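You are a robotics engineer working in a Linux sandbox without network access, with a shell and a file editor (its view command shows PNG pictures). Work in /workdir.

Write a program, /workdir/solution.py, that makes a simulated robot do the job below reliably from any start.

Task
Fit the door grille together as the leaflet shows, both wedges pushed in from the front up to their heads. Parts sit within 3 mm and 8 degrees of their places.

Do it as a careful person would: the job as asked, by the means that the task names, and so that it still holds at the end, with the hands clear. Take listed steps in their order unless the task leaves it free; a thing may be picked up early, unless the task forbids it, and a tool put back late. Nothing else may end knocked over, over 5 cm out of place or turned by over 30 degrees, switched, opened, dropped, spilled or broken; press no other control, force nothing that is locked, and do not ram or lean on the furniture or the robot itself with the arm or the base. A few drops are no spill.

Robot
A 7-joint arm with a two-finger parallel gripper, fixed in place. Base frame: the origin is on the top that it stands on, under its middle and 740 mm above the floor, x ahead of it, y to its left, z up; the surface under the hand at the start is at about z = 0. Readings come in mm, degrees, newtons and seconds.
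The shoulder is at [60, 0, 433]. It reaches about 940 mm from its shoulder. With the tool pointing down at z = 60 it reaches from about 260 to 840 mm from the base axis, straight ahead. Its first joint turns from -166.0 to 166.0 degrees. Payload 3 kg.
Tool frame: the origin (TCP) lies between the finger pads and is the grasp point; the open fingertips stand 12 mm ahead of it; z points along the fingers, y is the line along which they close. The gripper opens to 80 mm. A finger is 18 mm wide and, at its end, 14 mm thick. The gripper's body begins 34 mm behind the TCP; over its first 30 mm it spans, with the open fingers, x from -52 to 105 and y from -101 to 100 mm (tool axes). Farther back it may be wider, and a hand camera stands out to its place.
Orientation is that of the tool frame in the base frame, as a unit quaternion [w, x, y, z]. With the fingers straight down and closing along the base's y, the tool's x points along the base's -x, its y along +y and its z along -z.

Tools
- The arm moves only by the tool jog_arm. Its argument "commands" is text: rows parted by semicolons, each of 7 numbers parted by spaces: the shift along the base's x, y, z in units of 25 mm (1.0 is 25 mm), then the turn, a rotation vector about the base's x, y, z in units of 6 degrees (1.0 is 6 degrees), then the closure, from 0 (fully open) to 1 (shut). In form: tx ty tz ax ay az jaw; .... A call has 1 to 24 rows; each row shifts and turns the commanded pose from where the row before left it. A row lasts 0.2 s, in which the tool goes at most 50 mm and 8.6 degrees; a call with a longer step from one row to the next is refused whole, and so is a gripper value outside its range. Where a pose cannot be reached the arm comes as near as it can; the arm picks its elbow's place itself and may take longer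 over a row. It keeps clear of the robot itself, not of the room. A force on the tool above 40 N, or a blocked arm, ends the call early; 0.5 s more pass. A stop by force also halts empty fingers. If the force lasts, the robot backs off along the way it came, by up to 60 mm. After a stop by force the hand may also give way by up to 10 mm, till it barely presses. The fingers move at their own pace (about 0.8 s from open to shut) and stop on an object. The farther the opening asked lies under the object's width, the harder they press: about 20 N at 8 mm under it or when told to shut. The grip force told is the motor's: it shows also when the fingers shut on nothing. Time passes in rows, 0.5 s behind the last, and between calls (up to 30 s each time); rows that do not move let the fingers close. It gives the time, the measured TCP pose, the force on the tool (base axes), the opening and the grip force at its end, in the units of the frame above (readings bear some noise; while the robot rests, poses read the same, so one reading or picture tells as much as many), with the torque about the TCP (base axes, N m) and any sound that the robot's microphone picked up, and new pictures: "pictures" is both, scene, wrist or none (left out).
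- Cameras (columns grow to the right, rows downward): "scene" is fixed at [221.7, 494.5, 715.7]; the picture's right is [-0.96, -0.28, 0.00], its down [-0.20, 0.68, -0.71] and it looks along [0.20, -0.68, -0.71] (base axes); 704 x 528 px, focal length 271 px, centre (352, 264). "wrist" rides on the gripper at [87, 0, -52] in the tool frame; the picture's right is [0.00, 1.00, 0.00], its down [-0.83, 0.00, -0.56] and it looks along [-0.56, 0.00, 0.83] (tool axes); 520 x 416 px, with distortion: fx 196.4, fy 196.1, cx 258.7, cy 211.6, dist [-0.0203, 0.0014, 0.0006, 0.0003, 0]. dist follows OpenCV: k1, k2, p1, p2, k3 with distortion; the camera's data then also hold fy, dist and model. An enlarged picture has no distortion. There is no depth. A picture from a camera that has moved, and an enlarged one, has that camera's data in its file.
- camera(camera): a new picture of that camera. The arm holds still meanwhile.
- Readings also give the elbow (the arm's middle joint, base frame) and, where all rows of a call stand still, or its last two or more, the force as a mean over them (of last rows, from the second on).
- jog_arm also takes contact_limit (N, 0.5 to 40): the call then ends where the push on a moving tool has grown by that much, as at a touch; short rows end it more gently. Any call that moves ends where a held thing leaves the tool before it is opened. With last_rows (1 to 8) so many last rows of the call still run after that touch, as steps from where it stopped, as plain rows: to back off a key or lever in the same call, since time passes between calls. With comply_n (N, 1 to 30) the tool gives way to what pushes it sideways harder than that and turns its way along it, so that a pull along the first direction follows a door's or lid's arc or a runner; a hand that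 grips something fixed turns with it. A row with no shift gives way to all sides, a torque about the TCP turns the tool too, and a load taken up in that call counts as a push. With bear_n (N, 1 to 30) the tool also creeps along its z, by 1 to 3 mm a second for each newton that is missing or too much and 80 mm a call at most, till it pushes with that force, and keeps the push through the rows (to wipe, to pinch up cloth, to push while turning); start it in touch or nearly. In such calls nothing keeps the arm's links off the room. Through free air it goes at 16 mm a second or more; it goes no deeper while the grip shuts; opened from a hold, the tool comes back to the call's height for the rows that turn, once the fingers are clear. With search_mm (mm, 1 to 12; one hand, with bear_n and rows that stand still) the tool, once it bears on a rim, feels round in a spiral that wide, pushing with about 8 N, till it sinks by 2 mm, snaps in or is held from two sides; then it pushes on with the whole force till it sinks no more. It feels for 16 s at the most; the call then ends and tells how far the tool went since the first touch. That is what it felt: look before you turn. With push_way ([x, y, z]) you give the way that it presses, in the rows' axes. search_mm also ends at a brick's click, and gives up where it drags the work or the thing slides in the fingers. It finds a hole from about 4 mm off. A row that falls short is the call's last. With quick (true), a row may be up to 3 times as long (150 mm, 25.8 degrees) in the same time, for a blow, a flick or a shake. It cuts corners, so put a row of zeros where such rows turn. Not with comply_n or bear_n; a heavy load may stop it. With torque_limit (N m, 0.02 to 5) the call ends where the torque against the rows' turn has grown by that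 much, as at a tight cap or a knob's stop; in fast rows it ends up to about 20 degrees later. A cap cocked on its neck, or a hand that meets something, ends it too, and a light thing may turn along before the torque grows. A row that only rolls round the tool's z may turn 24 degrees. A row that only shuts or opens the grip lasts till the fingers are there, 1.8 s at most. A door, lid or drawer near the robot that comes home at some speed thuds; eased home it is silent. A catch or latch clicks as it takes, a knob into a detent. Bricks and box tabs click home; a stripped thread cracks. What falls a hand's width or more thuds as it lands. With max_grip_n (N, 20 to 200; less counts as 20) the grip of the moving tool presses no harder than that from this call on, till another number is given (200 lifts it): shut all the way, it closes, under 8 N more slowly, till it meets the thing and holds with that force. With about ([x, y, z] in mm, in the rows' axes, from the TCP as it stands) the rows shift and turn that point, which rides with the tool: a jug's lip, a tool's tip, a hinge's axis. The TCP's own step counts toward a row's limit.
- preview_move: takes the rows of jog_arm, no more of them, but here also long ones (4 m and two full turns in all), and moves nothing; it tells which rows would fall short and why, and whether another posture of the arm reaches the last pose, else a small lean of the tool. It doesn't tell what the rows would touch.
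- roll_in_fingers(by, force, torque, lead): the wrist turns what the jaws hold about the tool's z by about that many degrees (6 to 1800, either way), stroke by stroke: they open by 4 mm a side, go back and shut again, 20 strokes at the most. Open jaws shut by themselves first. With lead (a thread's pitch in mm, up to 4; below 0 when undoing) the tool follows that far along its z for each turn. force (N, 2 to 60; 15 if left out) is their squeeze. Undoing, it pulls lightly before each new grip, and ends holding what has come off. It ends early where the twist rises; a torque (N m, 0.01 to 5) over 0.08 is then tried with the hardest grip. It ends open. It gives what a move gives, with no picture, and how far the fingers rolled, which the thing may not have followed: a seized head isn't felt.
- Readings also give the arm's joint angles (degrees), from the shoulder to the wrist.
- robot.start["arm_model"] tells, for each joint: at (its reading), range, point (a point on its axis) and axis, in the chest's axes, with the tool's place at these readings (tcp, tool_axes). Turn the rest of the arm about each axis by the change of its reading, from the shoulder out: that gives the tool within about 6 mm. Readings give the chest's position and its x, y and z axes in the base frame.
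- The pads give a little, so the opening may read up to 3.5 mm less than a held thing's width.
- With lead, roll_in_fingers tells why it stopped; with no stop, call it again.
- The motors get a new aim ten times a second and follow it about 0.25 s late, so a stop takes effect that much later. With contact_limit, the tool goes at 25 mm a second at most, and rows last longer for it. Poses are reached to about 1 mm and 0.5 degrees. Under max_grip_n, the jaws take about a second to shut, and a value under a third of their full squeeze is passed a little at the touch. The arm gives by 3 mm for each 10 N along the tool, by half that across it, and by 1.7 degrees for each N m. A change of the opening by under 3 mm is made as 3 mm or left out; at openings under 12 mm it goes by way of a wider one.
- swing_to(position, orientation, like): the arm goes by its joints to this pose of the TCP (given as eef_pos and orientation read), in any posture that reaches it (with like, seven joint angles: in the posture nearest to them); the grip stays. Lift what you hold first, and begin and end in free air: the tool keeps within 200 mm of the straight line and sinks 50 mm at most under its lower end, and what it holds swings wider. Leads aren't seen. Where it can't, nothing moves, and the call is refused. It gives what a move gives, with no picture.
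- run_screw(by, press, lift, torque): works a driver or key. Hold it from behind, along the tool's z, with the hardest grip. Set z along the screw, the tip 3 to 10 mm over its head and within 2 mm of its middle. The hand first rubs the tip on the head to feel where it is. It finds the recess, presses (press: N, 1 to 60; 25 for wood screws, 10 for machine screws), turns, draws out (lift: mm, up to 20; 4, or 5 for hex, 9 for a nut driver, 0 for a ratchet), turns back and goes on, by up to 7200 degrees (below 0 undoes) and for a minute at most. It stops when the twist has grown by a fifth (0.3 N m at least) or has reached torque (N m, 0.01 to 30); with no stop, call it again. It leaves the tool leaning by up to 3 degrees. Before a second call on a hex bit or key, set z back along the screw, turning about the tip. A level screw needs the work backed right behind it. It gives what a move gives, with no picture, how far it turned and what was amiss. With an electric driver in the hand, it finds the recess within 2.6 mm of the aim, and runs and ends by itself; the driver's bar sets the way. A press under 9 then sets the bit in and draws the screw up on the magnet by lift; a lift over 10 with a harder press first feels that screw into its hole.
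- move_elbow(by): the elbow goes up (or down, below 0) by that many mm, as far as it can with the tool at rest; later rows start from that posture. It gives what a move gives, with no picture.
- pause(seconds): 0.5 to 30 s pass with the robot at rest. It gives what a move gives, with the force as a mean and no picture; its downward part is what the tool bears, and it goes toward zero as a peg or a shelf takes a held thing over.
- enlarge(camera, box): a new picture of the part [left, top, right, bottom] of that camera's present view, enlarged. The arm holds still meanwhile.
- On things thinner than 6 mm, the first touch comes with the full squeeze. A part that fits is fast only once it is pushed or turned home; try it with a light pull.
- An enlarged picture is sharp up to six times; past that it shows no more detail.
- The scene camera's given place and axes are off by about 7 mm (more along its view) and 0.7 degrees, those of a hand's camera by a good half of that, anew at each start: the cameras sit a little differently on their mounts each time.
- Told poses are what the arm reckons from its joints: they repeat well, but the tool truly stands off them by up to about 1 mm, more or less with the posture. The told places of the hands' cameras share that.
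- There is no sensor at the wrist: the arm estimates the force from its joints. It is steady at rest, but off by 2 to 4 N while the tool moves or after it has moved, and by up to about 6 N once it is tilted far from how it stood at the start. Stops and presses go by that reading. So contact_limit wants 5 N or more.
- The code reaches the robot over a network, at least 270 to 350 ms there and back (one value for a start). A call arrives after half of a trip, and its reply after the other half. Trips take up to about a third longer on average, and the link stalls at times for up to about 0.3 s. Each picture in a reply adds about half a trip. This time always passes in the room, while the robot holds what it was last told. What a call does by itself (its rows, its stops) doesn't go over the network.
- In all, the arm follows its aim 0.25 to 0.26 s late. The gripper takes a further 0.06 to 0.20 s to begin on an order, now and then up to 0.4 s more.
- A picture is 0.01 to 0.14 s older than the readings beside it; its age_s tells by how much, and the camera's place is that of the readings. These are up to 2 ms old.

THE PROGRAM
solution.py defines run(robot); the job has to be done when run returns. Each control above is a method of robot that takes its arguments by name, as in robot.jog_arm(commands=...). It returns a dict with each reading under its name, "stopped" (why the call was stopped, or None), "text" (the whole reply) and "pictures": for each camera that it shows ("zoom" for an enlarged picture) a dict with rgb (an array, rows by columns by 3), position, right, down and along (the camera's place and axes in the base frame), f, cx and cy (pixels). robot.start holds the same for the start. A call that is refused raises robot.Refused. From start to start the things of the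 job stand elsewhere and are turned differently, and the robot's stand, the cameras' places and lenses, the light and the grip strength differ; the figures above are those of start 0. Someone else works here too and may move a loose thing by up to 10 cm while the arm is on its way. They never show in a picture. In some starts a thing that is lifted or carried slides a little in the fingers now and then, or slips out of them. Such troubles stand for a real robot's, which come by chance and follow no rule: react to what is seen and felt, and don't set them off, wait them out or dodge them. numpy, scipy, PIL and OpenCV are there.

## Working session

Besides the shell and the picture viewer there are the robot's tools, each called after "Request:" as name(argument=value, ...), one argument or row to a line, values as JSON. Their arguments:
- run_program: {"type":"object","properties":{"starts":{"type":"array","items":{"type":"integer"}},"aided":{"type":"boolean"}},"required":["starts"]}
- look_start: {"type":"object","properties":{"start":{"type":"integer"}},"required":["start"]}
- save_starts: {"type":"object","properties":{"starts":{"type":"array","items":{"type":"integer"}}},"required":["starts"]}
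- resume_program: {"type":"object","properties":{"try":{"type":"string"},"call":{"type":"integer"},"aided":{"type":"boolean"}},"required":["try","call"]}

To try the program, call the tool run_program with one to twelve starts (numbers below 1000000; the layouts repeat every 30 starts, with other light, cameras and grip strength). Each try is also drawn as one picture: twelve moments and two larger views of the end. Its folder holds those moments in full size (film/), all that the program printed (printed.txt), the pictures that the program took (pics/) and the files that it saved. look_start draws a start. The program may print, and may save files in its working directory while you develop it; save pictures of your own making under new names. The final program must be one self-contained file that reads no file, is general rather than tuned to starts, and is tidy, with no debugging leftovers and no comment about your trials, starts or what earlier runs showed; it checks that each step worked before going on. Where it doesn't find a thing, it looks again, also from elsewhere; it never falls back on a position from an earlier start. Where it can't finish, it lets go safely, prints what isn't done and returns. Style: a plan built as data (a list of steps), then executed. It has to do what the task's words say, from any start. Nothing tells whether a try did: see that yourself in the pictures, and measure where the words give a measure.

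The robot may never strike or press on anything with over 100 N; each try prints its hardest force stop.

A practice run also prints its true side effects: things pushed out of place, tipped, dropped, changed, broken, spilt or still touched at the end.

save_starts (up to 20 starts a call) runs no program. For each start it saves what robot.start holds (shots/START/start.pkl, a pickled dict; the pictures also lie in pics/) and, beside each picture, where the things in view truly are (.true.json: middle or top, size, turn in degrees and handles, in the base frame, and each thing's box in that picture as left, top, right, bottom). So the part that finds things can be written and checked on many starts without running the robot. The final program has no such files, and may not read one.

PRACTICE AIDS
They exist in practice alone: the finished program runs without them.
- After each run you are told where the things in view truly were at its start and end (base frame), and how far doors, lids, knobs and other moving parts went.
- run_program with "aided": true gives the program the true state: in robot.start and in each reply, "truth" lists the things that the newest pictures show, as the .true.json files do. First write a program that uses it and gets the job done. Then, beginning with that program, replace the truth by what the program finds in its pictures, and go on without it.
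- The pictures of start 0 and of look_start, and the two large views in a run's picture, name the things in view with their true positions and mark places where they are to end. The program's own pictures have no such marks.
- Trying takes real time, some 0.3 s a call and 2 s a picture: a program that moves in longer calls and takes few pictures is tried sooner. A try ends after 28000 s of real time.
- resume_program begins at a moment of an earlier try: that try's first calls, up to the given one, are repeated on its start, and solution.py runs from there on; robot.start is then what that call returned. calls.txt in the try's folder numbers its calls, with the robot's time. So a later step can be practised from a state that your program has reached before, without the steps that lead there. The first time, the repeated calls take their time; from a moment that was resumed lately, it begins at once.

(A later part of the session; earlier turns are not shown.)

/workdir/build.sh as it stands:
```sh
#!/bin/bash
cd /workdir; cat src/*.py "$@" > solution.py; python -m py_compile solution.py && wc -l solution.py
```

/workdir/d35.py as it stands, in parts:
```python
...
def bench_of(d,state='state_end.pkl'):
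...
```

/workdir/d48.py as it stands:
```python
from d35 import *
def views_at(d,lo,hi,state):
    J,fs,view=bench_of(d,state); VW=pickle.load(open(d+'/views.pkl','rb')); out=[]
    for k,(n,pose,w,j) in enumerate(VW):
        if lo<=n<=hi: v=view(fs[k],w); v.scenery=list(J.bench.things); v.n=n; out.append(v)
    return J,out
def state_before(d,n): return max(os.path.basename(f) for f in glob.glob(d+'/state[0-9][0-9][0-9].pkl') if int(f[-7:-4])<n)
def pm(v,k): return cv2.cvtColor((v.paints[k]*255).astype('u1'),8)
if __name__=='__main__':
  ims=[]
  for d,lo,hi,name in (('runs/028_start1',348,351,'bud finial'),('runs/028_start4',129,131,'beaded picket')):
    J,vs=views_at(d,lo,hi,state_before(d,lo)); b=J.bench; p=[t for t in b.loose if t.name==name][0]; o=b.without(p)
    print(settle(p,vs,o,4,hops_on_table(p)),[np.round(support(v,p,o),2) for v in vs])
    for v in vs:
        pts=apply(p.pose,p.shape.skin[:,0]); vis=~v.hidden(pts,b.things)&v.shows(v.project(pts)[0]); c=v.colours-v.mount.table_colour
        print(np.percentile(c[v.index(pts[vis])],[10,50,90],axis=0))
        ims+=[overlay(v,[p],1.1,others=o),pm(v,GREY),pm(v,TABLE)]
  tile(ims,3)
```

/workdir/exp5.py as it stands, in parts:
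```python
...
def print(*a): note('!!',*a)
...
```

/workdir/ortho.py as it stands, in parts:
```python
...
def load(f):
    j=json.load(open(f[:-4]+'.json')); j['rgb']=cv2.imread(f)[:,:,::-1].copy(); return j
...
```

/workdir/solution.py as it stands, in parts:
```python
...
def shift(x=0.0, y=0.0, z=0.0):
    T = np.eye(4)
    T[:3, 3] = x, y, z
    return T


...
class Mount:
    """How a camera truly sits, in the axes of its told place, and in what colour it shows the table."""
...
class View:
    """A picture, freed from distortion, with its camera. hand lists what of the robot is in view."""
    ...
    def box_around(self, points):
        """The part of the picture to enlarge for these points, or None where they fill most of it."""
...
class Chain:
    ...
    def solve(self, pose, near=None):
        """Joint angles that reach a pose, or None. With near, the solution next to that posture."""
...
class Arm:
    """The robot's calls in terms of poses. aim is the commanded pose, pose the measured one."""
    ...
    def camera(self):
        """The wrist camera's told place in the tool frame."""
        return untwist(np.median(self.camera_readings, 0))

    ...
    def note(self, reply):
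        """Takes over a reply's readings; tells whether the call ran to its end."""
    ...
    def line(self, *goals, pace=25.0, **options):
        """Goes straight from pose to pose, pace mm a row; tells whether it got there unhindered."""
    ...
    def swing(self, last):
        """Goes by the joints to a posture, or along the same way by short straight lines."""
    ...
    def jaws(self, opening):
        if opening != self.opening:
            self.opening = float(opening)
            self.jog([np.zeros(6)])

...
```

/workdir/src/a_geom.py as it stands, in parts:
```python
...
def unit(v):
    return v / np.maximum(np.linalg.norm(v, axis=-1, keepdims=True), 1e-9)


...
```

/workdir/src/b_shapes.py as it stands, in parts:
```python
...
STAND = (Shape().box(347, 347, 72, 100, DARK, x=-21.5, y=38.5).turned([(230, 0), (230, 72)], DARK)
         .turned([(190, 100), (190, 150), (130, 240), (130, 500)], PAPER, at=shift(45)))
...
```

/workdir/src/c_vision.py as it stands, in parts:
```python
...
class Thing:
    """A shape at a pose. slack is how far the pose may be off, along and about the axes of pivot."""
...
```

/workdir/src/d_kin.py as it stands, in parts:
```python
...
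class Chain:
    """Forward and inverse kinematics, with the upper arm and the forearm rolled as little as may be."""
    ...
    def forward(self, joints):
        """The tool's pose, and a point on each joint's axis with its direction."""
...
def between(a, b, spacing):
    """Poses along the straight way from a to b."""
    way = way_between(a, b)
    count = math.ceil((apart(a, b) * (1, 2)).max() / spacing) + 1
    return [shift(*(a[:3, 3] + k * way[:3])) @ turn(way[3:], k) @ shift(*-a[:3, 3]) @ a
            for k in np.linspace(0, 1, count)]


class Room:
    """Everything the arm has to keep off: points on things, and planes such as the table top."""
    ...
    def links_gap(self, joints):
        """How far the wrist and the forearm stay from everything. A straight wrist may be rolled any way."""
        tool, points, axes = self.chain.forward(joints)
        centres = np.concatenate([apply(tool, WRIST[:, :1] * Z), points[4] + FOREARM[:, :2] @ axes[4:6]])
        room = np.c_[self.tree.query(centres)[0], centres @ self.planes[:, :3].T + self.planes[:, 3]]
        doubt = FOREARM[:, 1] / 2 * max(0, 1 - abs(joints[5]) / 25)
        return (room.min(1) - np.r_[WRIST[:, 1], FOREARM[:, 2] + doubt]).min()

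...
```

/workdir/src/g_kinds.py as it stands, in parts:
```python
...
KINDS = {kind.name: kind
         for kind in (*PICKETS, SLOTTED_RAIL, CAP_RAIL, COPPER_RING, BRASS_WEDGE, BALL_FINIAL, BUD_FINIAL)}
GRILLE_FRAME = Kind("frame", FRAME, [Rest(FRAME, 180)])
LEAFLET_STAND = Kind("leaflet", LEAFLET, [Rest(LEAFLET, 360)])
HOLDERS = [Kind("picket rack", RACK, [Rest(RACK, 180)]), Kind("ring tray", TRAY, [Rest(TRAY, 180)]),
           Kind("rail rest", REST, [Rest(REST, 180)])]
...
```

```bash
cd /workdir && export OMP_NUM_THREADS=1 OPENBLAS_NUM_THREADS=1 && cat > d92.py <<'E'
from d48 import *
out={}
for s,d,n in ((3,'028_start3',353),(12,'030_start12',415),(44,'041_start44',145),(45,'045_start44',655)):
    VW=pickle.load(open('runs/'+d+'/views.pkl','rb')); v=[x for x in VW if x[0]<=n][-1]
    W=pickle.load(open(f'runs/{d}/state_end.pkl','rb'))
    out.setdefault(tuple(np.round(W['start']['eef_pos']).tolist()),[]).append((v[1].tolist(),v[3].tolist()))
src=open('solution.py').read()
src+=f'''
CASES={out!r}
def run(robot):
    import cv2
    np.set_printoptions(precision=1,suppress=True,linewidth=200)
    arm=Arm(robot); note=arm.note
    def n2(rep):
        if rep['stopped']: print('STOP',rep['stopped'])
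        return note(rep)
    arm.note=n2
    key=min(CASES,key=lambda k:np.linalg.norm(np.array(k)-robot.start['eef_pos']))
    for i,(pose,j) in enumerate(CASES[key]):
        pose=np.array(pose); j=np.array(j)
        arm.jaws(35)
        up=shift(z=150)@pose
        q=np.roll(Rotation.from_matrix(pose[:3,:3]).as_quat(),1).tolist()
        arm.line(shift(z=450-arm.aim[2,3])@arm.aim)
        arm.swing(arm.chain.solve(shift(z=250)@pose)); print('up',arm.joints)
        arm.line(shift(z=40)@pose); print('down',arm.joints)
        try:
            arm.note(robot.swing_to(position=pose[:3,3].tolist(),orientation=q,like=j.tolist())); arm.aim=pose
        except robot.Refused as e: print(e); arm.line(pose)
        print('at',arm.joints,j)
        for k in (20,37,45,50):
            ok=arm.line(pose@shift(z=k),pace=4,contact_limit=10); print(k,ok,arm.joints,arm.pose[:3,3])
            if not ok: break
        p=robot.camera(camera='scene')
        box=None
        v=View(p['pictures']['scene'],Mount((1,)*6)); b=v.box_around(np.array([arm.pose[:3,3]+d for d in ((150,150,0),(-150,-150,350),(150,-150,0),(-150,150,350))]))
        if b: robot.enlarge(camera='scene',box=b)
        arm.line(shift(z=200)@arm.aim)
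'''
open('solution.py','w').write(src)
E
./build.sh > /dev/null; python d92.py
```

```text
(no output)
```

Request:
run_program(
  starts=[3,12,44],
)

```text
start 3: the program ran to its end; ended at 19 s after 12 calls; force stops 0; side effects: none; picture: runs/046_start3/film.png
truly, at the start (base frame, mm): twisted picket middle [10.0, -815.0, 95.0], turned 90.0 degrees; ball finial middle [96.0, -269.0, 21.0], turned 143.0 degrees; beaded picket middle [10.0, -705.0, 95.0], turned 90.0 degrees; bud finial middle [-10.0, -392.0, 22.0], turned 40.0 degrees; twisted picket middle [10.0, -760.0, 95.0], turned 90.0 degrees; ball finial middle [-22.0, -296.0, 21.0], turned -168.0 degrees; copper ring middle [170.0, -790.0, 29.0], turned 90.0 degrees; copper ring middle [110.0, -790.0, 29.0], turned 90.0 degrees; copper ring middle [170.0, -710.0, 29.0], turned 90.0 degrees; copper ring middle [110.0, -710.0, 29.0], turned 90.0 degrees; slotted rail middle [128.0, -447.0, 16.0], turned 88.0 degrees; cap rail middle [207.0, -470.0, 16.0], turned 90.0 degrees; brass wedge middle [222.0, -220.0, 10.0], turned 99.0 degrees; brass wedge middle [236.0, -271.0, 10.0], turned 59.0 degrees; leaflet middle [-242.0, -528.0, 133.0], turned 97.0 degrees
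truly, at the end (base frame, mm): twisted picket middle [10.0, -815.0, 95.0], turned 90.0 degrees; ball finial middle [96.0, -269.0, 21.0], turned 143.0 degrees; beaded picket middle [10.0, -705.0, 95.0], turned 90.0 degrees; bud finial middle [-10.0, -392.0, 22.0], turned 40.0 degrees; twisted picket middle [10.0, -760.0, 95.0], turned 90.0 degrees; ball finial middle [-22.0, -296.0, 21.0], turned -168.0 degrees; copper ring middle [170.0, -790.0, 29.0], turned 90.0 degrees; copper ring middle [110.0, -790.0, 29.0], turned 90.0 degrees; copper ring middle [170.0, -710.0, 29.0], turned 90.0 degrees; copper ring middle [110.0, -710.0, 29.0], turned 90.0 degrees; slotted rail middle [128.0, -447.0, 16.0], turned 88.0 degrees; cap rail middle [207.0, -470.0, 16.0], turned 90.0 degrees; brass wedge middle [222.0, -220.0, 10.0], turned 99.0 degrees; brass wedge middle [236.0, -271.0, 10.0], turned 59.0 degrees; leaflet middle [-242.0, -528.0, 133.0], turned 97.0 degrees
up [-100.1  -15.4   -5.3  153.6   15.1   42.8 -101.4]
down [-102.7   22.6    4.4  148.4   52.5   12.5 -135.3]
at [-113.4   31.5   14.5  145.2   51.5    5.2 -137.3] [-112.8   31.3   14.   145.1   52.7    5.7 -138.1]
20 True [-115.4   35.8   16.9  143.2   52.7    2.3 -139.3] [ -18.9 -392.3   51.5]
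37 True [-117.    39.5   18.8  141.6   53.2   -0.2 -140.4] [ -14.9 -392.9   35.4]
45 True [-117.7   41.2   19.5  140.8   53.2   -1.3 -140.9] [ -13.5 -393.4   28. ]
50 True [-118.    42.3   19.8  140.2   53.1   -1.9 -141.1] [ -12.9 -393.9   23.2]

start 12: the program crashed; ended at 3 s after 2 calls; force stops 0; side effects: none; picture: runs/046_start12/film.png
truly, at the start (base frame, mm): twisted picket middle [765.0, -40.0, 95.0], turned 180.0 degrees; ball finial middle [276.0, -82.0, 21.0], turned -29.0 degrees; beaded picket middle [655.0, -40.0, 95.0], turned 180.0 degrees; bud finial middle [390.0, -53.0, 22.0], turned -164.0 degrees; twisted picket middle [710.0, -40.0, 95.0], turned 180.0 degrees; ball finial middle [253.0, 111.0, 21.0], turned 162.0 degrees; copper ring middle [740.0, 120.0, 29.0], turned 180.0 degrees; copper ring middle [740.0, 60.0, 29.0], turned 180.0 degrees; copper ring middle [660.0, 120.0, 29.0], turned 180.0 degrees; copper ring middle [660.0, 60.0, 29.0], turned 180.0 degrees; slotted rail middle [419.0, 79.0, 16.0], turned -179.0 degrees; cap rail middle [420.0, 157.0, 16.0], turned 180.0 degrees; brass wedge middle [209.0, 178.0, 10.0], turned 177.0 degrees; brass wedge middle [252.0, 173.0, 10.0], turned -141.0 degrees; leaflet middle [305.0, -265.0, 133.0], turned -167.0 degrees
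truly, at the end (base frame, mm): twisted picket middle [765.0, -40.0, 95.0], turned 180.0 degrees; ball finial middle [276.0, -82.0, 21.0], turned -29.0 degrees; beaded picket middle [655.0, -40.0, 95.0], turned 180.0 degrees; bud finial middle [390.0, -53.0, 22.0], turned -164.0 degrees; twisted picket middle [710.0, -40.0, 95.0], turned 180.0 degrees; ball finial middle [253.0, 111.0, 21.0], turned 162.0 degrees; copper ring middle [740.0, 120.0, 29.0], turned 180.0 degrees; copper ring middle [740.0, 60.0, 29.0], turned 180.0 degrees; copper ring middle [660.0, 120.0, 29.0], turned 180.0 degrees; copper ring middle [660.0, 60.0, 29.0], turned 180.0 degrees; slotted rail middle [419.0, 79.0, 16.0], turned -179.0 degrees; cap rail middle [420.0, 157.0, 16.0], turned 180.0 degrees; brass wedge middle [209.0, 178.0, 10.0], turned 177.0 degrees; brass wedge middle [252.0, 173.0, 10.0], turned -141.0 degrees; leaflet middle [305.0, -265.0, 133.0], turned -167.0 degrees
Traceback (most recent call last):
  File "solution.py", line 2438, in run
    arm.swing(arm.chain.solve(shift(z=250)@pose)); print('up',arm.joints)
    ~~~~~~~~~^^^^^^^^^^^^^^^^^^^^^^^^^^^^^^^^^^^^
  File "solution.py", line 806, in swing
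    goal = self.chain.forward(last)[0]
           ~~~~~~~~~~~~~~~~~~^^^^^^
  File "solution.py", line 593, in forward
    change = np.radians(joints - self.at)[:, None, None]
                        ~~~~~~~^~~~~~~~~
TypeError: unsupported operand type(s) for -: 'NoneType' and 'float'

start 44: the program crashed; ended at 3 s after 2 calls; force stops 0; side effects: none; picture: runs/046_start44/film.png
truly, at the start (base frame, mm): twisted picket middle [640.0, 513.0, 95.0], turned -135.0 degrees; ball finial middle [372.0, 219.0, 21.0], turned -3.0 degrees; beaded picket middle [562.0, 435.0, 95.0], turned -135.0 degrees; bud finial middle [334.0, 135.0, 22.0], turned -62.0 degrees; twisted picket middle [601.0, 474.0, 95.0], turned -135.0 degrees; ball finial middle [210.0, 102.0, 21.0], turned 85.0 degrees; copper ring middle [509.0, 608.0, 29.0], turned -135.0 degrees; copper ring middle [552.0, 566.0, 29.0], turned -135.0 degrees; copper ring middle [453.0, 551.0, 29.0], turned -135.0 degrees; copper ring middle [495.0, 509.0, 29.0], turned -135.0 degrees; slotted rail middle [294.0, 341.0, 16.0], turned -131.0 degrees; cap rail middle [257.0, 408.0, 16.0], turned -135.0 degrees; brass wedge middle [119.0, 278.0, 10.0], turned -171.0 degrees; brass wedge middle [167.0, 146.0, 10.0], turned -98.0 degrees
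truly, at the end (base frame, mm): twisted picket middle [640.0, 513.0, 95.0], turned -135.0 degrees; ball finial middle [372.0, 219.0, 21.0], turned -3.0 degrees; beaded picket middle [562.0, 435.0, 95.0], turned -135.0 degrees; bud finial middle [334.0, 135.0, 22.0], turned -62.0 degrees; twisted picket middle [601.0, 474.0, 95.0], turned -135.0 degrees; ball finial middle [210.0, 102.0, 21.0], turned 85.0 degrees; copper ring middle [509.0, 608.0, 29.0], turned -135.0 degrees; copper ring middle [552.0, 566.0, 29.0], turned -135.0 degrees; copper ring middle [453.0, 551.0, 29.0], turned -135.0 degrees; copper ring middle [495.0, 509.0, 29.0], turned -135.0 degrees; slotted rail middle [294.0, 341.0, 16.0], turned -131.0 degrees; cap rail middle [257.0, 408.0, 16.0], turned -135.0 degrees; brass wedge middle [119.0, 278.0, 10.0], turned -171.0 degrees; brass wedge middle [167.0, 146.0, 10.0], turned -98.0 degrees
Traceback (most recent call last):
  File "solution.py", line 2438, in run
    arm.swing(arm.chain.solve(shift(z=250)@pose)); print('up',arm.joints)
    ~~~~~~~~~^^^^^^^^^^^^^^^^^^^^^^^^^^^^^^^^^^^^
  File "solution.py", line 806, in swing
    goal = self.chain.forward(last)[0]
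           ~~~~~~~~~~~~~~~~~~^^^^^^
  File "solution.py", line 593, in forward
    change = np.radians(joints - self.at)[:, None, None]
                        ~~~~~~~^~~~~~~~~
TypeError: unsupported operand type(s) for -: 'NoneType' and 'float'
```

```bash
cd /workdir && export OMP_NUM_THREADS=1 OPENBLAS_NUM_THREADS=1 && python - <<'E'
s=open('d92.py').read()
s=s.replace("arm.swing(arm.chain.solve(shift(z=250)@pose)); print('up',arm.joints)\n        arm.line(shift(z=40)@pose); print('down',arm.joints)",
"""hi=shift(*(unit(pose[:3,3]*(1,1,0))*40+Z*230))@pose
        try: arm.note(robot.swing_to(position=hi[:3,3].tolist(),orientation=q,like=(j+(0,-30,0,0,0,30,0)).tolist())); arm.aim=hi
        except robot.Refused as e: print(e); arm.line(hi)
        print('up',arm.joints)
        arm.line(shift(z=40)@pose); print('down',arm.joints)""")
s=s.replace("for k in (20,37,45,50):","for k in ((20,37,46,55,57) if pose[2,3]>60 else (12,20,30)):").replace("pace=4,contact","pace=2,contact")
open('d92.py','w').write(s)
E
./build.sh > /dev/null; python d92.py
```

```text
(no output)
```

Request:
run_program(
  starts=[3,12,44],
)

```text
start 3: the program ran to its end; ended at 21 s after 12 calls; force stops 0; side effects: none; picture: runs/047_start3/film.png
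truly, at the start (base frame, mm): twisted picket middle [10.0, -815.0, 95.0], turned 90.0 degrees; ball finial middle [96.0, -269.0, 21.0], turned 143.0 degrees; beaded picket middle [10.0, -705.0, 95.0], turned 90.0 degrees; bud finial middle [-10.0, -392.0, 22.0], turned 40.0 degrees; twisted picket middle [10.0, -760.0, 95.0], turned 90.0 degrees; ball finial middle [-22.0, -296.0, 21.0], turned -168.0 degrees; copper ring middle [170.0, -790.0, 29.0], turned 90.0 degrees; copper ring middle [110.0, -790.0, 29.0], turned 90.0 degrees; copper ring middle [170.0, -710.0, 29.0], turned 90.0 degrees; copper ring middle [110.0, -710.0, 29.0], turned 90.0 degrees; slotted rail middle [128.0, -447.0, 16.0], turned 88.0 degrees; cap rail middle [207.0, -470.0, 16.0], turned 90.0 degrees; brass wedge middle [222.0, -220.0, 10.0], turned 99.0 degrees; brass wedge middle [236.0, -271.0, 10.0], turned 59.0 degrees; leaflet middle [-242.0, -528.0, 133.0], turned 97.0 degrees
truly, at the end (base frame, mm): twisted picket middle [10.0, -815.0, 95.0], turned 90.0 degrees; ball finial middle [96.0, -269.0, 21.0], turned 143.0 degrees; beaded picket middle [10.0, -705.0, 95.0], turned 90.0 degrees; bud finial middle [-10.0, -392.0, 22.0], turned 40.0 degrees; twisted picket middle [10.0, -760.0, 95.0], turned 90.0 degrees; ball finial middle [-22.0, -296.0, 21.0], turned -168.0 degrees; copper ring middle [170.0, -790.0, 29.0], turned 90.0 degrees; copper ring middle [110.0, -790.0, 29.0], turned 90.0 degrees; copper ring middle [170.0, -710.0, 29.0], turned 90.0 degrees; copper ring middle [110.0, -710.0, 29.0], turned 90.0 degrees; slotted rail middle [128.0, -447.0, 16.0], turned 88.0 degrees; cap rail middle [207.0, -470.0, 16.0], turned 90.0 degrees; brass wedge middle [222.0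, -220.0, 10.0], turned 99.0 degrees; brass wedge middle [236.0, -271.0, 10.0], turned 59.0 degrees; leaflet middle [-242.0, -528.0, 133.0], turned 97.0 degrees
up [-111.3   -6.2    7.4  147.3   19.8   40.4 -104.2]
down [-113.7   23.2   13.7  149.6   43.     9.5 -128.3]
at [-113.8   31.6   14.8  145.2   51.6    5.3 -137.2] [-112.8   31.3   14.   145.1   52.7    5.7 -138.1]
20 True [-115.9   35.9   17.2  143.3   52.7    2.3 -139.1] [ -18.9 -392.    51.3]
37 True [-117.2   39.6   18.8  141.4   53.    -0.1 -140.1] [ -15.2 -393.4   34.9]
46 True [-118.2   41.7   19.8  140.6   53.    -1.5 -140.8] [ -13.4 -393.2   26. ]
STOP stopped in row 5: the arm was blocked; the commanded pose is now the measured one
55 False [-118.3   42.9   20.   139.8   52.8   -2.  -140.8] [ -13.2 -394.4   20.4]

start 12: the program ran to its end; ended at 26 s after 12 calls; force stops 0; side effects: none; picture: runs/047_start12/film.png
truly, at the start (base frame, mm): twisted picket middle [765.0, -40.0, 95.0], turned 180.0 degrees; ball finial middle [276.0, -82.0, 21.0], turned -29.0 degrees; beaded picket middle [655.0, -40.0, 95.0], turned 180.0 degrees; bud finial middle [390.0, -53.0, 22.0], turned -164.0 degrees; twisted picket middle [710.0, -40.0, 95.0], turned 180.0 degrees; ball finial middle [253.0, 111.0, 21.0], turned 162.0 degrees; copper ring middle [740.0, 120.0, 29.0], turned 180.0 degrees; copper ring middle [740.0, 60.0, 29.0], turned 180.0 degrees; copper ring middle [660.0, 120.0, 29.0], turned 180.0 degrees; copper ring middle [660.0, 60.0, 29.0], turned 180.0 degrees; slotted rail middle [419.0, 79.0, 16.0], turned -179.0 degrees; cap rail middle [420.0, 157.0, 16.0], turned 180.0 degrees; brass wedge middle [209.0, 178.0, 10.0], turned 177.0 degrees; brass wedge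 middle [252.0, 173.0, 10.0], turned -141.0 degrees; leaflet middle [305.0, -265.0, 133.0], turned -167.0 degrees
truly, at the end (base frame, mm): twisted picket middle [765.0, -40.0, 95.0], turned 180.0 degrees; ball finial middle [276.0, -82.0, 21.0], turned -29.0 degrees; beaded picket middle [655.0, -40.0, 95.0], turned 180.0 degrees; bud finial middle [390.0, -53.0, 22.0], turned -164.0 degrees; twisted picket middle [710.0, -40.0, 95.0], turned 180.0 degrees; ball finial middle [253.0, 111.0, 21.0], turned 162.0 degrees; copper ring middle [740.0, 120.0, 29.0], turned 180.0 degrees; copper ring middle [740.0, 60.0, 29.0], turned 180.0 degrees; copper ring middle [660.0, 120.0, 29.0], turned 180.0 degrees; copper ring middle [660.0, 60.0, 29.0], turned 180.0 degrees; slotted rail middle [419.0, 79.0, 16.0], turned -179.0 degrees; cap rail middle [420.0, 157.0, 16.0], turned 180.0 degrees; brass wedge middle [209.0, 178.0, 10.0], turned 177.0 degrees; brass wedge middle [252.0, 173.0, 10.0], turned -141.0 degrees; leaflet middle [305.0, -265.0, 133.0], turned -167.0 degrees; dust mask middle [-55.0, -290.0, 32.0], turned 171.0 degrees
up [-38.  -33.4  12.6 169.8  19.7  52.7  34.2]
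down [-120.2  -37.9  118.4  165.8   93.1   44.2  -16.9]
at [-54.2  30.7  32.6 166.2  52.2  -8.6  -0.6] [-53.3  30.5  31.7 166.6  49.8  -8.2   1.9]
20 True [-56.4  38.1  33.2 164.4  50.1 -14.7  -0.8] [276.8 -91.9  50.7]
37 True [-57.1  43.3  32.8 162.8  48.1 -18.4  -0.7] [276.7 -88.5  35. ]
46 True [-57.5  46.3  32.3 161.9  46.7 -20.5  -0.6] [275.7 -86.5  25.4]
STOP stopped in row 5: the arm was blocked (forearm on something outside); the commanded pose is now the measured one
55 False [-57.6  48.2  32.  161.2  45.9 -21.8  -0.5] [275.5 -85.1  18.8]

start 44: the program ran to its end; ended at 38 s after 19 calls; force stops 3, the hardest at 75 N; side effects: none; picture: runs/047_start44/film.png
truly, at the start (base frame, mm): twisted picket middle [640.0, 513.0, 95.0], turned -135.0 degrees; ball finial middle [372.0, 219.0, 21.0], turned -3.0 degrees; beaded picket middle [562.0, 435.0, 95.0], turned -135.0 degrees; bud finial middle [334.0, 135.0, 22.0], turned -62.0 degrees; twisted picket middle [601.0, 474.0, 95.0], turned -135.0 degrees; ball finial middle [210.0, 102.0, 21.0], turned 85.0 degrees; copper ring middle [509.0, 608.0, 29.0], turned -135.0 degrees; copper ring middle [552.0, 566.0, 29.0], turned -135.0 degrees; copper ring middle [453.0, 551.0, 29.0], turned -135.0 degrees; copper ring middle [495.0, 509.0, 29.0], turned -135.0 degrees; slotted rail middle [294.0, 341.0, 16.0], turned -131.0 degrees; cap rail middle [257.0, 408.0, 16.0], turned -135.0 degrees; brass wedge middle [119.0, 278.0, 10.0], turned -171.0 degrees; brass wedge middle [167.0, 146.0, 10.0], turned -98.0 degrees
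truly, at the end (base frame, mm): twisted picket middle [640.0, 513.0, 95.0], turned -135.0 degrees; ball finial middle [372.0, 219.0, 21.0], turned -3.0 degrees; beaded picket middle [562.0, 435.0, 95.0], turned -135.0 degrees; bud finial middle [334.0, 135.0, 22.0], turned -62.0 degrees; twisted picket middle [601.0, 474.0, 95.0], turned -135.0 degrees; ball finial middle [210.0, 102.0, 21.0], turned 85.0 degrees; copper ring middle [509.0, 608.0, 29.0], turned -135.0 degrees; copper ring middle [552.0, 566.0, 29.0], turned -135.0 degrees; copper ring middle [453.0, 551.0, 29.0], turned -135.0 degrees; copper ring middle [495.0, 509.0, 29.0], turned -135.0 degrees; slotted rail middle [294.0, 341.0, 16.0], turned -131.0 degrees; cap rail middle [257.0, 408.0, 16.0], turned -135.0 degrees; brass wedge middle [119.0, 278.0, 10.0], turned -171.0 degrees; brass wedge middle [167.0, 146.0, 10.0], turned -98.0 degrees; leaflet middle [580.0, 67.0, 133.0], turned -134.0 degrees; dust mask middle [237.0, -244.0, 32.0], turned -144.0 degrees
up [ -1.6 -20.5  24.  166.5  38.8  71.6  19.5]
STOP stopped in row 6: the force on the tool passed its limit at 75 N (the readings are from after the stop); the commanded pose is now the measured one
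down [ -2.    3.6  25.4 168.4  42.4  47.    9.9]
STOP the force on the tool passed its limit at 40 N (the readings are from after the stop); the commanded pose is now the measured one
at [ -2.8   5.1  26.  169.   48.6  43.2   0.7] [  7.3  36.8  16.2 158.   53.8  26.   -7.2]
STOP stopped in row 6: the force on the tool passed its limit at 40 N (the readings are from after the stop); the commanded pose is now the measured one
12 False [ -2.4   6.8  26.7 169.3  50.5  41.4  -0.1] [214.  145.9 149.2]
it found no way there; nothing moved
up [ 12.  -23.   15.8 164.2   9.3  38.6 -55.5]
down [ 29.2  19.7 -11.7 165.6 -36.5  -6.  -20.2]
at [  34.    32.3    7.3  146.8  109.8   -4.4 -144.7] [  32.7   32.3    8.   146.3  112.2   -4.6 -147.7]
20 True [  41.3   36.2    0.2  144.1  115.4   -0.4 -149. ] [333.7 135.5  49. ]
STOP stopped in row 9: the arm was blocked (hand on something outside); the commanded pose is now the measured one
37 False [  44.    39.2   -2.5  142.   119.6    1.6 -152.6] [333.3 135.2  34.1]
```

```bash
cd /workdir && ls runs/047_start12/pics runs/047_start3/pics runs/047_start44/pics && python - <<'E'
import cv2,glob,numpy as np
ims=[cv2.imread(sorted(glob.glob(f'runs/047_start{s}/pics/*zoom*.png'))[-1]) for s in (12,3,44)]
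ims=[cv2.resize(i,(640,480)) for i in ims]
cv2.imwrite('pics/t.png',np.hstack(ims))
E
```

```text
runs/047_start12/pics:
000_scene.json
000_scene.png
000_wrist.json
000_wrist.png
013_scene.json
013_scene.png
014_zoom.json
014_zoom.png

runs/047_start3/pics:
000_scene.json
000_scene.png
000_wrist.json
000_wrist.png
012_scene.json
012_scene.png
013_zoom.json
013_zoom.png

runs/047_start44/pics:
000_scene.json
000_scene.png
000_wrist.json
000_wrist.png
009_scene.json
009_scene.png
010_zoom.json
010_zoom.png
023_scene.json
023_scene.png
024_zoom.json
024_zoom.png
```

View /workdir/pics/t.png

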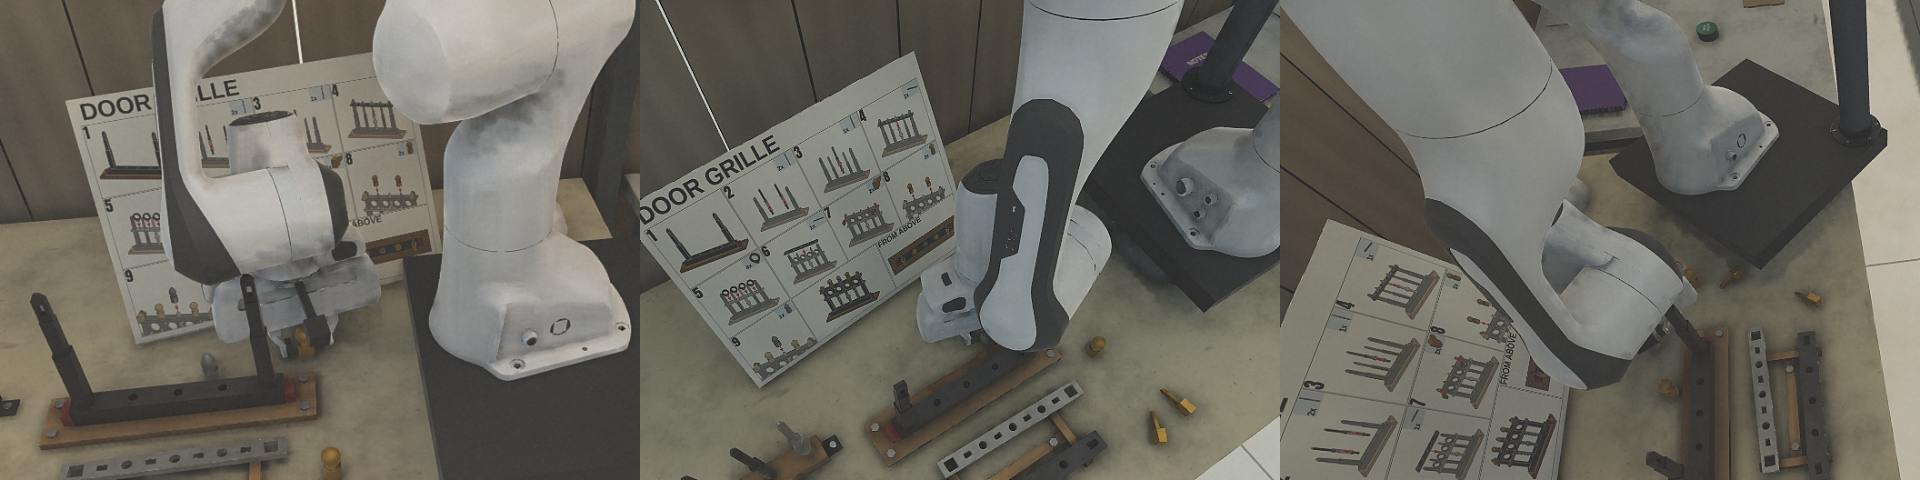

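```bash
cd /workdir && export OMP_NUM_THREADS=1 OPENBLAS_NUM_THREADS=1 && ./build.sh >/dev/null; cat > d93.py <<'E'
from d48 import *
np.set_printoptions(precision=1,suppress=True,linewidth=200)
def follow(ch,j,goal,stiff,n=20):
    a=ch.forward(j)[0]; j=np.array(j,float)
    for pose in between(a,goal,10)[1:]:
        for _ in range(4):
            tool,points,axes=ch.forward(j)
            miss=np.r_[(pose-tool)[:3,3]/300,Rotation.from_matrix(pose[:3,:3]@tool[:3,:3].T).as_rotvec()]
            J=np.c_[np.cross(axes,tool[:3,3]-points)/300,axes].T
            j+=np.degrees(np.linalg.pinv(J)@miss)
    return j
C={3:[([-111.3,-6.2,7.4,147.3,19.8,40.4,-104.2],[-113.7,23.2,13.7,149.6,43,9.5,-128.3]),([-100.1,-15.4,-5.3,153.6,15.1,42.8,-101.4],[-102.7,22.6,4.4,148.4,52.5,12.5,-135.3]),([-113.8,31.6,14.8,145.2,51.6,5.3,-137.2],[-118.3,42.9,20,139.8,52.8,-2,-140.8])],
44:[([12,-23,15.8,164.2,9.3,38.6,-55.5],[29.2,19.7,-11.7,165.6,-36.5,-6,-20.2]),([34,32.3,7.3,146.8,109.8,-4.4,-144.7],[44,39.2,-2.5,142,119.6,1.6,-152.6])],
12:[([-54.2,30.7,32.6,166.2,52.2,-8.6,-0.6],[-57.6,48.2,32,161.2,45.9,-21.8,-0.5]),([-38,-33.4,12.6,169.8,19.7,52.7,34.2],[-120.2,-37.9,118.4,165.8,93.1,44.2,-16.9])]}
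for s,d in ((3,'028_start3'),(12,'030_start12'),(44,'041_start44')):
    J,fs,view=bench_of('runs/'+d) if s!=3 else (None,None,None)
    W=pickle.load(open(f'runs/{d}/state_end.pkl','rb')); ch=Chain(W['start'])
    SH={k.name:k.shape for k in (*KINDS.values(),GRILLE_FRAME,LEAFLET_STAND,*HOLDERS)}; SH['stand']=STAND
    room=Room(ch,np.concatenate([Thing(n,SH[n],p).cloud for n,p,_,_ in W['things']]),W['planes'])
    for a,b in C[s]:
        a,b=np.array(a,float),np.array(b,float); g=ch.forward(b)[0]
        r=ch.solve(g,a); m=follow(ch,a,g,0)
        print(s,'true',b,'gap %.0f'%room.links_gap(b),'\n    min',m,'\n    mine',r, r is not None and '%.0f'%room.links_gap(r))
E
python d93.py; cat src/i_choose.py | sed -n 1,280p
```

```text
3 true [-113.7   23.2   13.7  149.6   43.     9.5 -128.3] gap 36 
    min [-115.7   23.3   15.3  149.9   40.7    9.  -126.6] 
    mine [-115.8   23.3   15.3  149.9   40.6    8.9 -126.5] 36
3 true [-102.7   22.6    4.4  148.4   52.5   12.5 -135.3] gap 37 
    min [-102.4   22.6    4.1  148.4   52.7   12.6 -135.5] 
    mine [-115.4   23.    15.   150.    40.4    9.  -126.5] 37
3 true [-118.3   42.9   20.   139.8   52.8   -2.  -140.8] gap -61 
    min [-118.    42.9   19.8  139.6   53.8   -1.8 -141.6] 
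    mine [-126.    43.6   16.   144.5   -8.8   -5.1  -89.9] -30
12 true [-57.6  48.2  32.  161.2  45.9 -21.8  -0.5] gap -31 
    min [-57.9  48.4  32.4 161.   46.8 -22.   -1.4] 
    mine [-40.1  42.4   5.9 165.  -11.  -18.6  50. ] 16
12 true [-120.2  -37.9  118.4  165.8   93.1   44.2  -16.9] gap 58 
    min [-35.3  15.4  19.9 169.1  62.5   5.4  -3.3] 
    mine None False
44 true [ 29.2  19.7 -11.7 165.6 -36.5  -6.  -20.2] gap 45 
    min [ 29.3  19.6 -11.  166.  -33.   -6.1 -23. ] 
    mine [ 27.5  18.9  -0.7 167.8   0.9  -6.5 -48.8] 45
44 true [  44.    39.2   -2.5  142.   119.6    1.6 -152.6] gap -23 
    min [  44.6   39.2   -3.   142.2  119.1    1.9 -151.8] 
    mine [  55.8   39.5  -11.7  144.6  113.     7.9 -141.5] -23


# ---------------------------------------------------------------------------
# Choosing a part, a grip and a place to set something down
# ---------------------------------------------------------------------------

STROKES = np.array([15, 30, 50, 75, 100, 125, 150, 180, 220])   # lengths by which a part may be dragged
DICE = np.random.default_rng(0)
STUCK = 30                                  # what it costs to leave a part where it can't go straight to its seat


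@dataclass(eq=False)
class Move:
    """A part, the grip to take it with, and the pose to bring it to. If that isn't its seat, laid is how it will lie.

    With a grip of no width, the part is not lifted but dragged along under the shut finger tips."""
    cost: float
    part: Thing
    grip: Grip
    goal: np.ndarray = None
    laid: Thing = None


def cheapest(moves):
    return min(filter(None, moves), key=lambda move: move.cost, default=None)


def half_in(part, seat):
    """Whether a loose part is on its way into a seat."""
    out, off = KINDS[part.name].entries[-1], apply(inv(seat), part.middle) - part.shape.middle
    return np.linalg.norm(off - min(off @ unit(out), np.linalg.norm(out) - 25).clip(0) * unit(out)) < 30


def crowds(other, part):
    """Whether a thing lies so near a part that it may be in the hand's way."""
    return np.linalg.norm((other.cloud - part.middle)[:, :2], axis=1).min() < 160


def nearest_rest(part):
    """The way to rest on the table that is most like a part's pose, and the place that leads to that pose."""
    kind = KINDS[part.name]
    rest = max(filter(None, (kind.laid, *kind.fallen)), key=lambda rest: rest.pose[2, :3] @ part.pose[2, :3])
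    return rest, part.pose @ inv(rest.pose)


def touches(part):
    """Ways to put the shut finger tips on top of a part, at its middle or towards an end."""
    level = shift(*part.middle) @ turn(Z, yaw_of(nearest_rest(part)[1]))
    points = apply(inv(level) @ part.pose, part.shape.skin[:, 0])
    end = points[:, 0].max() - 7
    for along in (0, *both_ways(end / 2, end)) if KINDS[part.name].long else (0,):
        top = points[np.linalg.norm(points[:, :2] - (along, 0), axis=1) < 11, 2].max(initial=0)
        for yaw, tilt in product(ROUND, (0, *both_ways(12, 22, 35, 45, 52))):
            tool = level @ shift(along, 0, top) @ turn(Z, yaw) @ turn(Y, tilt) @ DOWN @ shift(9 * np.sign(tilt), 0, -12)
            yield Grip(inv(part.pose) @ tool, inv(part.pose) @ tool, 0, 2 + abs(tilt) / 20, 0)


def odd_grips(part):
    """Makeshift grips that close level across a part however it lies, to carry it as it is."""
    rest, off = nearest_rest(part)
    landing = rest.tipped(twist(turn(Z, -yaw_of(off)) @ off)[3:], 1)
    points = apply(part.pose, np.r_[part.shape.skin[:, 0], part.shape.corners])
    length = np.ptp(points[:, :2], axis=0).max()
    yaws, offsets = ((0, 180), (length / 6, length / 3.4)) if KINDS[part.name].long else (ROUND, (length / 5,))
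    for yaw, tilt, along, up in product(yaws, (0, -22, 22, 36, 48), (0, *both_ways(*offsets)), (0, 3, 7)):
        tool = shift(*part.middle + up * Z) @ turn(Z, yaw_of(off) + yaw) @ shift(along) @ turn(Y, tilt) @ DOWN
        x, y, z = apply(shift(z=3.5) @ inv(tool), points).T
        passed, padded = (np.abs(x) < 11) & (z < 15), (np.abs(x) < 8) & (z > -6) & (z < 10)
        if padded.sum() < 10 or np.ptp(y[passed]) > 60 or z.min() < -30:
            continue
        width, ends = np.ptp(y[padded]), np.array([y[padded].min(), y[padded].max()])
        left, right = (np.c_[x, z][padded & (np.abs(y - end) < 0.7)].mean(0) for end in ends)
        askew, beyond = np.linalg.norm(left - right) / width, 2 * np.abs(y[passed] - ends.mean()).max() - width
        if askew < 0.5 and beyond < 12:
            pose = inv(part.pose) @ tool @ shift(0, ends.mean(), -3.5)
            yield Grip(pose, pose, width, 5 + 10 * askew + beyond / 2 + up / 3 + abs(tilt) / 20 + abs(along) / 15, 10,
                       beyond, landing)


def leaned(part, grips):
    """Random variants of the makeshift grips that close level, with the closing line tilted and turned a little.

    The part is taken to follow the fingers half way."""
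    for grip in grips * 6 if KINDS[part.name].may_lean else ():
        up, pad = (part.pose @ grip.pose)[2, :3], shift(z=3.5)
        if grip.landing and abs(up[1]) < 0.1:
            lean, yaw, tilt = DICE.uniform(-1, 1, 3) * (26, 8, 10)
            half, tilted = turn(lean * np.cross(Y, up) + yaw * up, 0.5), turn(Y, tilt) @ inv(pad)
            yield replace(grip, pose=grip.pose @ pad @ half @ half @ tilted, settled=grip.settled @ pad @ half @ tilted,
                          cost=grip.cost + 1 + abs(lean) / 4, gape=grip.gape + abs(lean) / 6)


class Chooser:
    """Rates ways of taking and leaving a part among some things. Barred tool poses are left out."""

    def __init__(self, bench, things, part, grips, barred):
        self.arm, self.things = bench.arm, [thing for thing in things if thing is not part]
        self.room = bench.room(self.things)
        self.part, self.kind, self.barred, self.known = part, KINDS[part.name], barred, {}
        self.grips = sorted(grips, key=lambda grip: grip.cost)

    def toll(self, way, opening, watched):
        """The toll on a way of the hand. It grips at the second pose and looks from the third at a pose watched."""
        key = (np.round(way, 2) + 0.0).tobytes(), opening
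            barred = any((apart(way[1], other) < (8, 12)).all() for other in self.barred)
            self.known[key] = math.inf if barred else self.room.toll(way, opening)
            if self.known[key] < math.inf:
                self.arm.lens.told = way[2] @ self.arm.camera
                skin = self.kind.shape.skin[::1 + len(self.kind.shape.skin) // 60, 0]
                self.known[key] += 8 * self.arm.lens.hidden(apply(watched, skin), self.things).mean()

    def at_rest(self, pose, grip, leaving=False):
        """The toll on taking the part from a pose on the bench, or on leaving it there."""
        tool, opening = (pose @ grip.settled, grip.parting) if leaving else (pose @ grip.pose, grip.opening)
        if tool[2, 2] > 0.3:
            return math.inf
        lever = np.linalg.norm((apply(pose, self.kind.shape.middle) - tool[:3, 3])[:2])
        return (self.toll([shift(z=self.kind.rise) @ tool, tool, self.kind.backed(tool)], opening, pose)
                + max(lever - 45, 0))

    def at_seat(self, seat, grip):
        poses = [seat @ shift(*offset) for offset in (Z * self.kind.drop, *self.kind.entries[::-1])]
        way = [pose @ grip.pose for pose in poses]
        return self.toll([self.kind.backed(way[0]), *way], grip.opening, poses[1])

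    def takes(self, pose):
        """The moves that take the part up from a pose, plain grips first."""
        return (Move(cost, self.part, grip) for grip in self.grips
                if (cost := grip.cost + self.at_rest(pose, grip)) < math.inf)

    def can_take(self):
        return any(self.takes(self.part.pose))

    def to_seat(self, pose, seat):
        """The best move from a pose to a seat; None if there is none."""
        best = Move(math.inf, self.part, None)
        goals = sorted((apart(pose, seat @ turn(Z, yaw))[1] / 120, yaw) for yaw in self.kind.turns)
        for grip in self.grips:
            if grip.cost < best.cost and not grip.landing:
                taken = grip.cost + self.at_rest(pose, grip)
                for cost, yaw in goals:
                    goal = seat @ turn(Z, yaw)
                    if taken + cost < best.cost and (total := taken + cost + self.at_seat(goal, grip)) < best.cost:
                        best = Move(total, self.part, grip, goal)
        return best if best.grip else None

    def to_spot(self, spots, onward):
        """A good move to a spot. For a rest, spots lists (cost, place); onward tells the cost of going on from one."""
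        takes, moves = sorted(self.takes(self.part.pose), key=lambda take: take.cost), []
        plain = [take for take in takes if self.kind.laid and not take.grip.landing]
        for take in (*plain[:3], *[take for take in takes if take.grip.landing][:3]):
            rest = take.grip.landing or self.kind.laid
            options = (replace(take, cost=take.cost + cost + toll + onward(place @ rest.pose),
                               goal=place @ rest.release, laid=rest.thing(self.kind.name, place))
                       for cost, place in spots(rest)
                       if (toll := self.at_rest(place @ rest.release, take.grip, True)) < math.inf)
            moves += islice((move for move in options if move.cost < math.inf), 8)
        return cheapest(moves)

    def to_slide(self, slides, onward):
        """A good way to drag the part by one of some slides, each a cost, a shift and how the part will lie then.

        The finger tips have to lead, for a part would swing round in front of them."""
        pose, takes = self.part.pose, sorted(self.takes(self.part.pose), key=lambda take: take.cost)

        def pulls(cost, way, laid):
            for take in takes:
                tool = pose @ take.grip.pose
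                lead = (apply(tool, 12 * Z) - self.part.middle) * (1, 1, 0)
                if np.linalg.norm(lead - max(lead @ unit(way), 0) * unit(way)) < 10 + 0.2 * np.linalg.norm(lead):
                    sunk = shift(z=min(laid.middle[2] - self.part.middle[2], 0)) @ tool
                    toll = self.toll([shift(*way) @ sunk, shift(*0.3 * way) @ sunk, tool], 0, pose)
                    if toll < math.inf:
                        yield Move(cost + take.cost / 2 + toll, self.part, take.grip, shift(*way) @ pose, laid)

        moves = filter(None, (cheapest(islice(pulls(*slide), 4)) for slide in slides))
        return cheapest(replace(move, cost=move.cost + onward(move.laid)) for move in islice(moves, 8))


@dataclass
class Planner:
    """Finds the next move for the first of the steps still to do, with odd grips if need be."""
    bench: Bench
    steps: list
    barred: list
    odd: bool

    def chooser(self, part, things, as_it_lies=True):
        grips = list(KINDS[part.name].grips)
        if self.odd and as_it_lies:
            grips += odd_grips(part)
            grips += list(leaned(part, grips))
        return Chooser(self.bench, things, part, grips, self.barred)

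    def last_step(self, part):
        return [step for step in self.steps if step.kind.name == part.name][-1]

    def foresee(self, step):
        """The things that stay where they are, as they will stand when it is a step's turn."""
        things = self.bench.without(*self.bench.loose)
        for earlier in self.steps[:self.steps.index(step)]:
            things.append(Thing(earlier.kind.name, earlier.kind.shape, earlier.seat_among(things)))
        return things

    def aside(self, part, spared=()):
        """A move that sets a part down, well away from those spared, where it can be taken in its turn; or None."""
        step = self.last_step(part)
        things = self.foresee(step)
        later, seat = self.chooser(part, [*things, *self.bench.loose], False), step.seat_among(things)

        def onward(pose):
            if any(crowds(replace(part, pose=pose), other) for other in spared):
                return math.inf
            if move := later.to_seat(pose, seat):
                return move.cost
            turning_over = cheapest(take for take in later.takes(pose) if pose[2, 2] < 0.9 and step.kind.laid)
            return STUCK + turning_over.cost if turning_over else math.inf

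        return self.chooser(part, self.bench.things).to_spot(cache(lambda rest: self.bench.spots(part, rest)), onward)

    def drag(self, part):
        """A move that drags a part to where it can be taken; None if nothing helps.

        Failing that, its neighbours are set aside, and then it is at least dragged away from tall things."""
        bench, (rest, off), others = self.bench, nearest_rest(part), self.bench.without(part)
        cloud, yaw, slides = bench.room(others).cloud, yaw_of(off), []
        tall = cKDTree(cloud[cloud[:, 2] > 45, :2])
        for bearing in (yaw, yaw + 180, *yaw_of(bench.base) + np.arange(0, 360, 30)):
            way = apply(turn(Z, bearing), X)
            for length in STROKES[STROKES <= bench.free_run(part, way, STROKES[-1])]:
                laid = rest.thing(part.name, shift(*(part.middle + length * way)[:2]) @ turn(Z, yaw))
                cramped = (120 - tall.query(laid.cloud[::5, :2])[0]).clip(0).mean()
                if bench.on_table(laid.middle + 50 * way):
                    slides.append((cramped / 2 + length / 50 + awkwardness(laid.middle), length * way, laid))
        slides.sort(key=lambda slide: slide[0])

        @cache
        def onward(laid):
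            return next((take.cost for take in self.chooser(laid, others).takes(laid.pose)), STUCK)

        move = Chooser(bench, others, part, touches(part), self.barred).to_slide(slides, onward)
        if move and onward(move.laid) < STUCK:
            return move
        return self.clear_away(self.neighbours(part), part) or move

    def neighbours(self, part):
        """The loose parts round a part that could be set aside, nearest first."""
        near = [other for other in self.bench.loose
                if other is not part and KINDS[other.name].laid and crowds(other, part)]
        return sorted(near, key=lambda other: np.linalg.norm(other.middle - part.middle))

    def clear_away(self, others, part):
        return next(filter(None, (self.aside(other, [part]) for other in others)), None)

    def make_room(self, part):
        """A move that sets aside a neighbour which keeps the hand off a part; None if there is none."""
        if self.chooser(part, self.bench.things).can_take():
            return None
        near = self.neighbours(part)
        for group in (*([other] for other in near), near):
            if self.chooser(part, self.bench.without(*group)).can_take() and (move := self.clear_away(group, part)):
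                return move
        return None

    def next_move(self):
        """A move that makes way, or else one to the step's seat; None if there is neither."""
        step, things = self.steps[0], self.bench.things
        for part in self.bench.loose:
            later = self.last_step(part)
            if later.kind is not step.kind and not self.chooser(part, self.foresee(later)).can_take():
                if move := self.aside(part) or self.make_room(part) or replace(self, odd=True).aside(part):
                    return move
        seat = step.seat_among(things)
        parts = [part for part in self.bench.loose if part.name == step.kind.name]
        parts = [part for part in parts if half_in(part, seat)] or parts
        return (cheapest(self.chooser(part, things, False).to_seat(part.pose, seat) for part in parts)
                or cheapest(map(self.aside, parts)) or cheapest(map(self.make_room, parts))
                or cheapest(self.drag(part) for part in parts if self.odd and not half_in(part, seat)))
```

```bash
cd /workdir && cat d76.py; ls runs | tail -60 | tr '\n' ' '
```

```text
from d48 import *
d,st=sys.argv[1:3]
J,fs,view=bench_of('runs/'+d,st); b=J.bench; L=inv(b.base); J.barred=[]
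for k in range(int(sys.argv[3])):
    t=time.process_time()
    for odd in (False,True):
        m=Planner(b,J.to_do(),J.barred,odd).next_move()
        if m: break
    if not m: print('none',time.process_time()-t); break
    print('DRAG' if not m.grip.width else 'MOVE',m.part.name,apply(L,m.part.middle),'->',apply(L,m.laid.middle) if m.laid else 'seat','cost %.1f'%m.cost,'cpu %.0f'%(time.process_time()-t))
    if not m.laid: break
    b.forget(m.part); b.add_loose(m.laid)
032_start5 033_start13 033_start14 033_start15 033_start17 033_start18 033_start19 034_start0 034_start1 034_start10 034_start14 034_start15 034_start3 034_start9 035_start0 035_start13 035_start14 035_start15 035_start17 035_start18 036_start12 036_start13 036_start15 036_start16 036_start18 036_start19 037_start13 037_start16 037_start19 037_start2 037_start8 038_start32 038_start34 038_start36 038_start37 038_start41 038_start43 039_start43 040_start35 040_start38 040_start42 040_start44 040_start45 040_start46 041_start30 041_start44 041_start47 041_start48 041_start49 041_start73 042_start49 043_start49 044_start49 045_start44 046_start12 046_start3 046_start44 047_start12 047_start3 047_start44 
```

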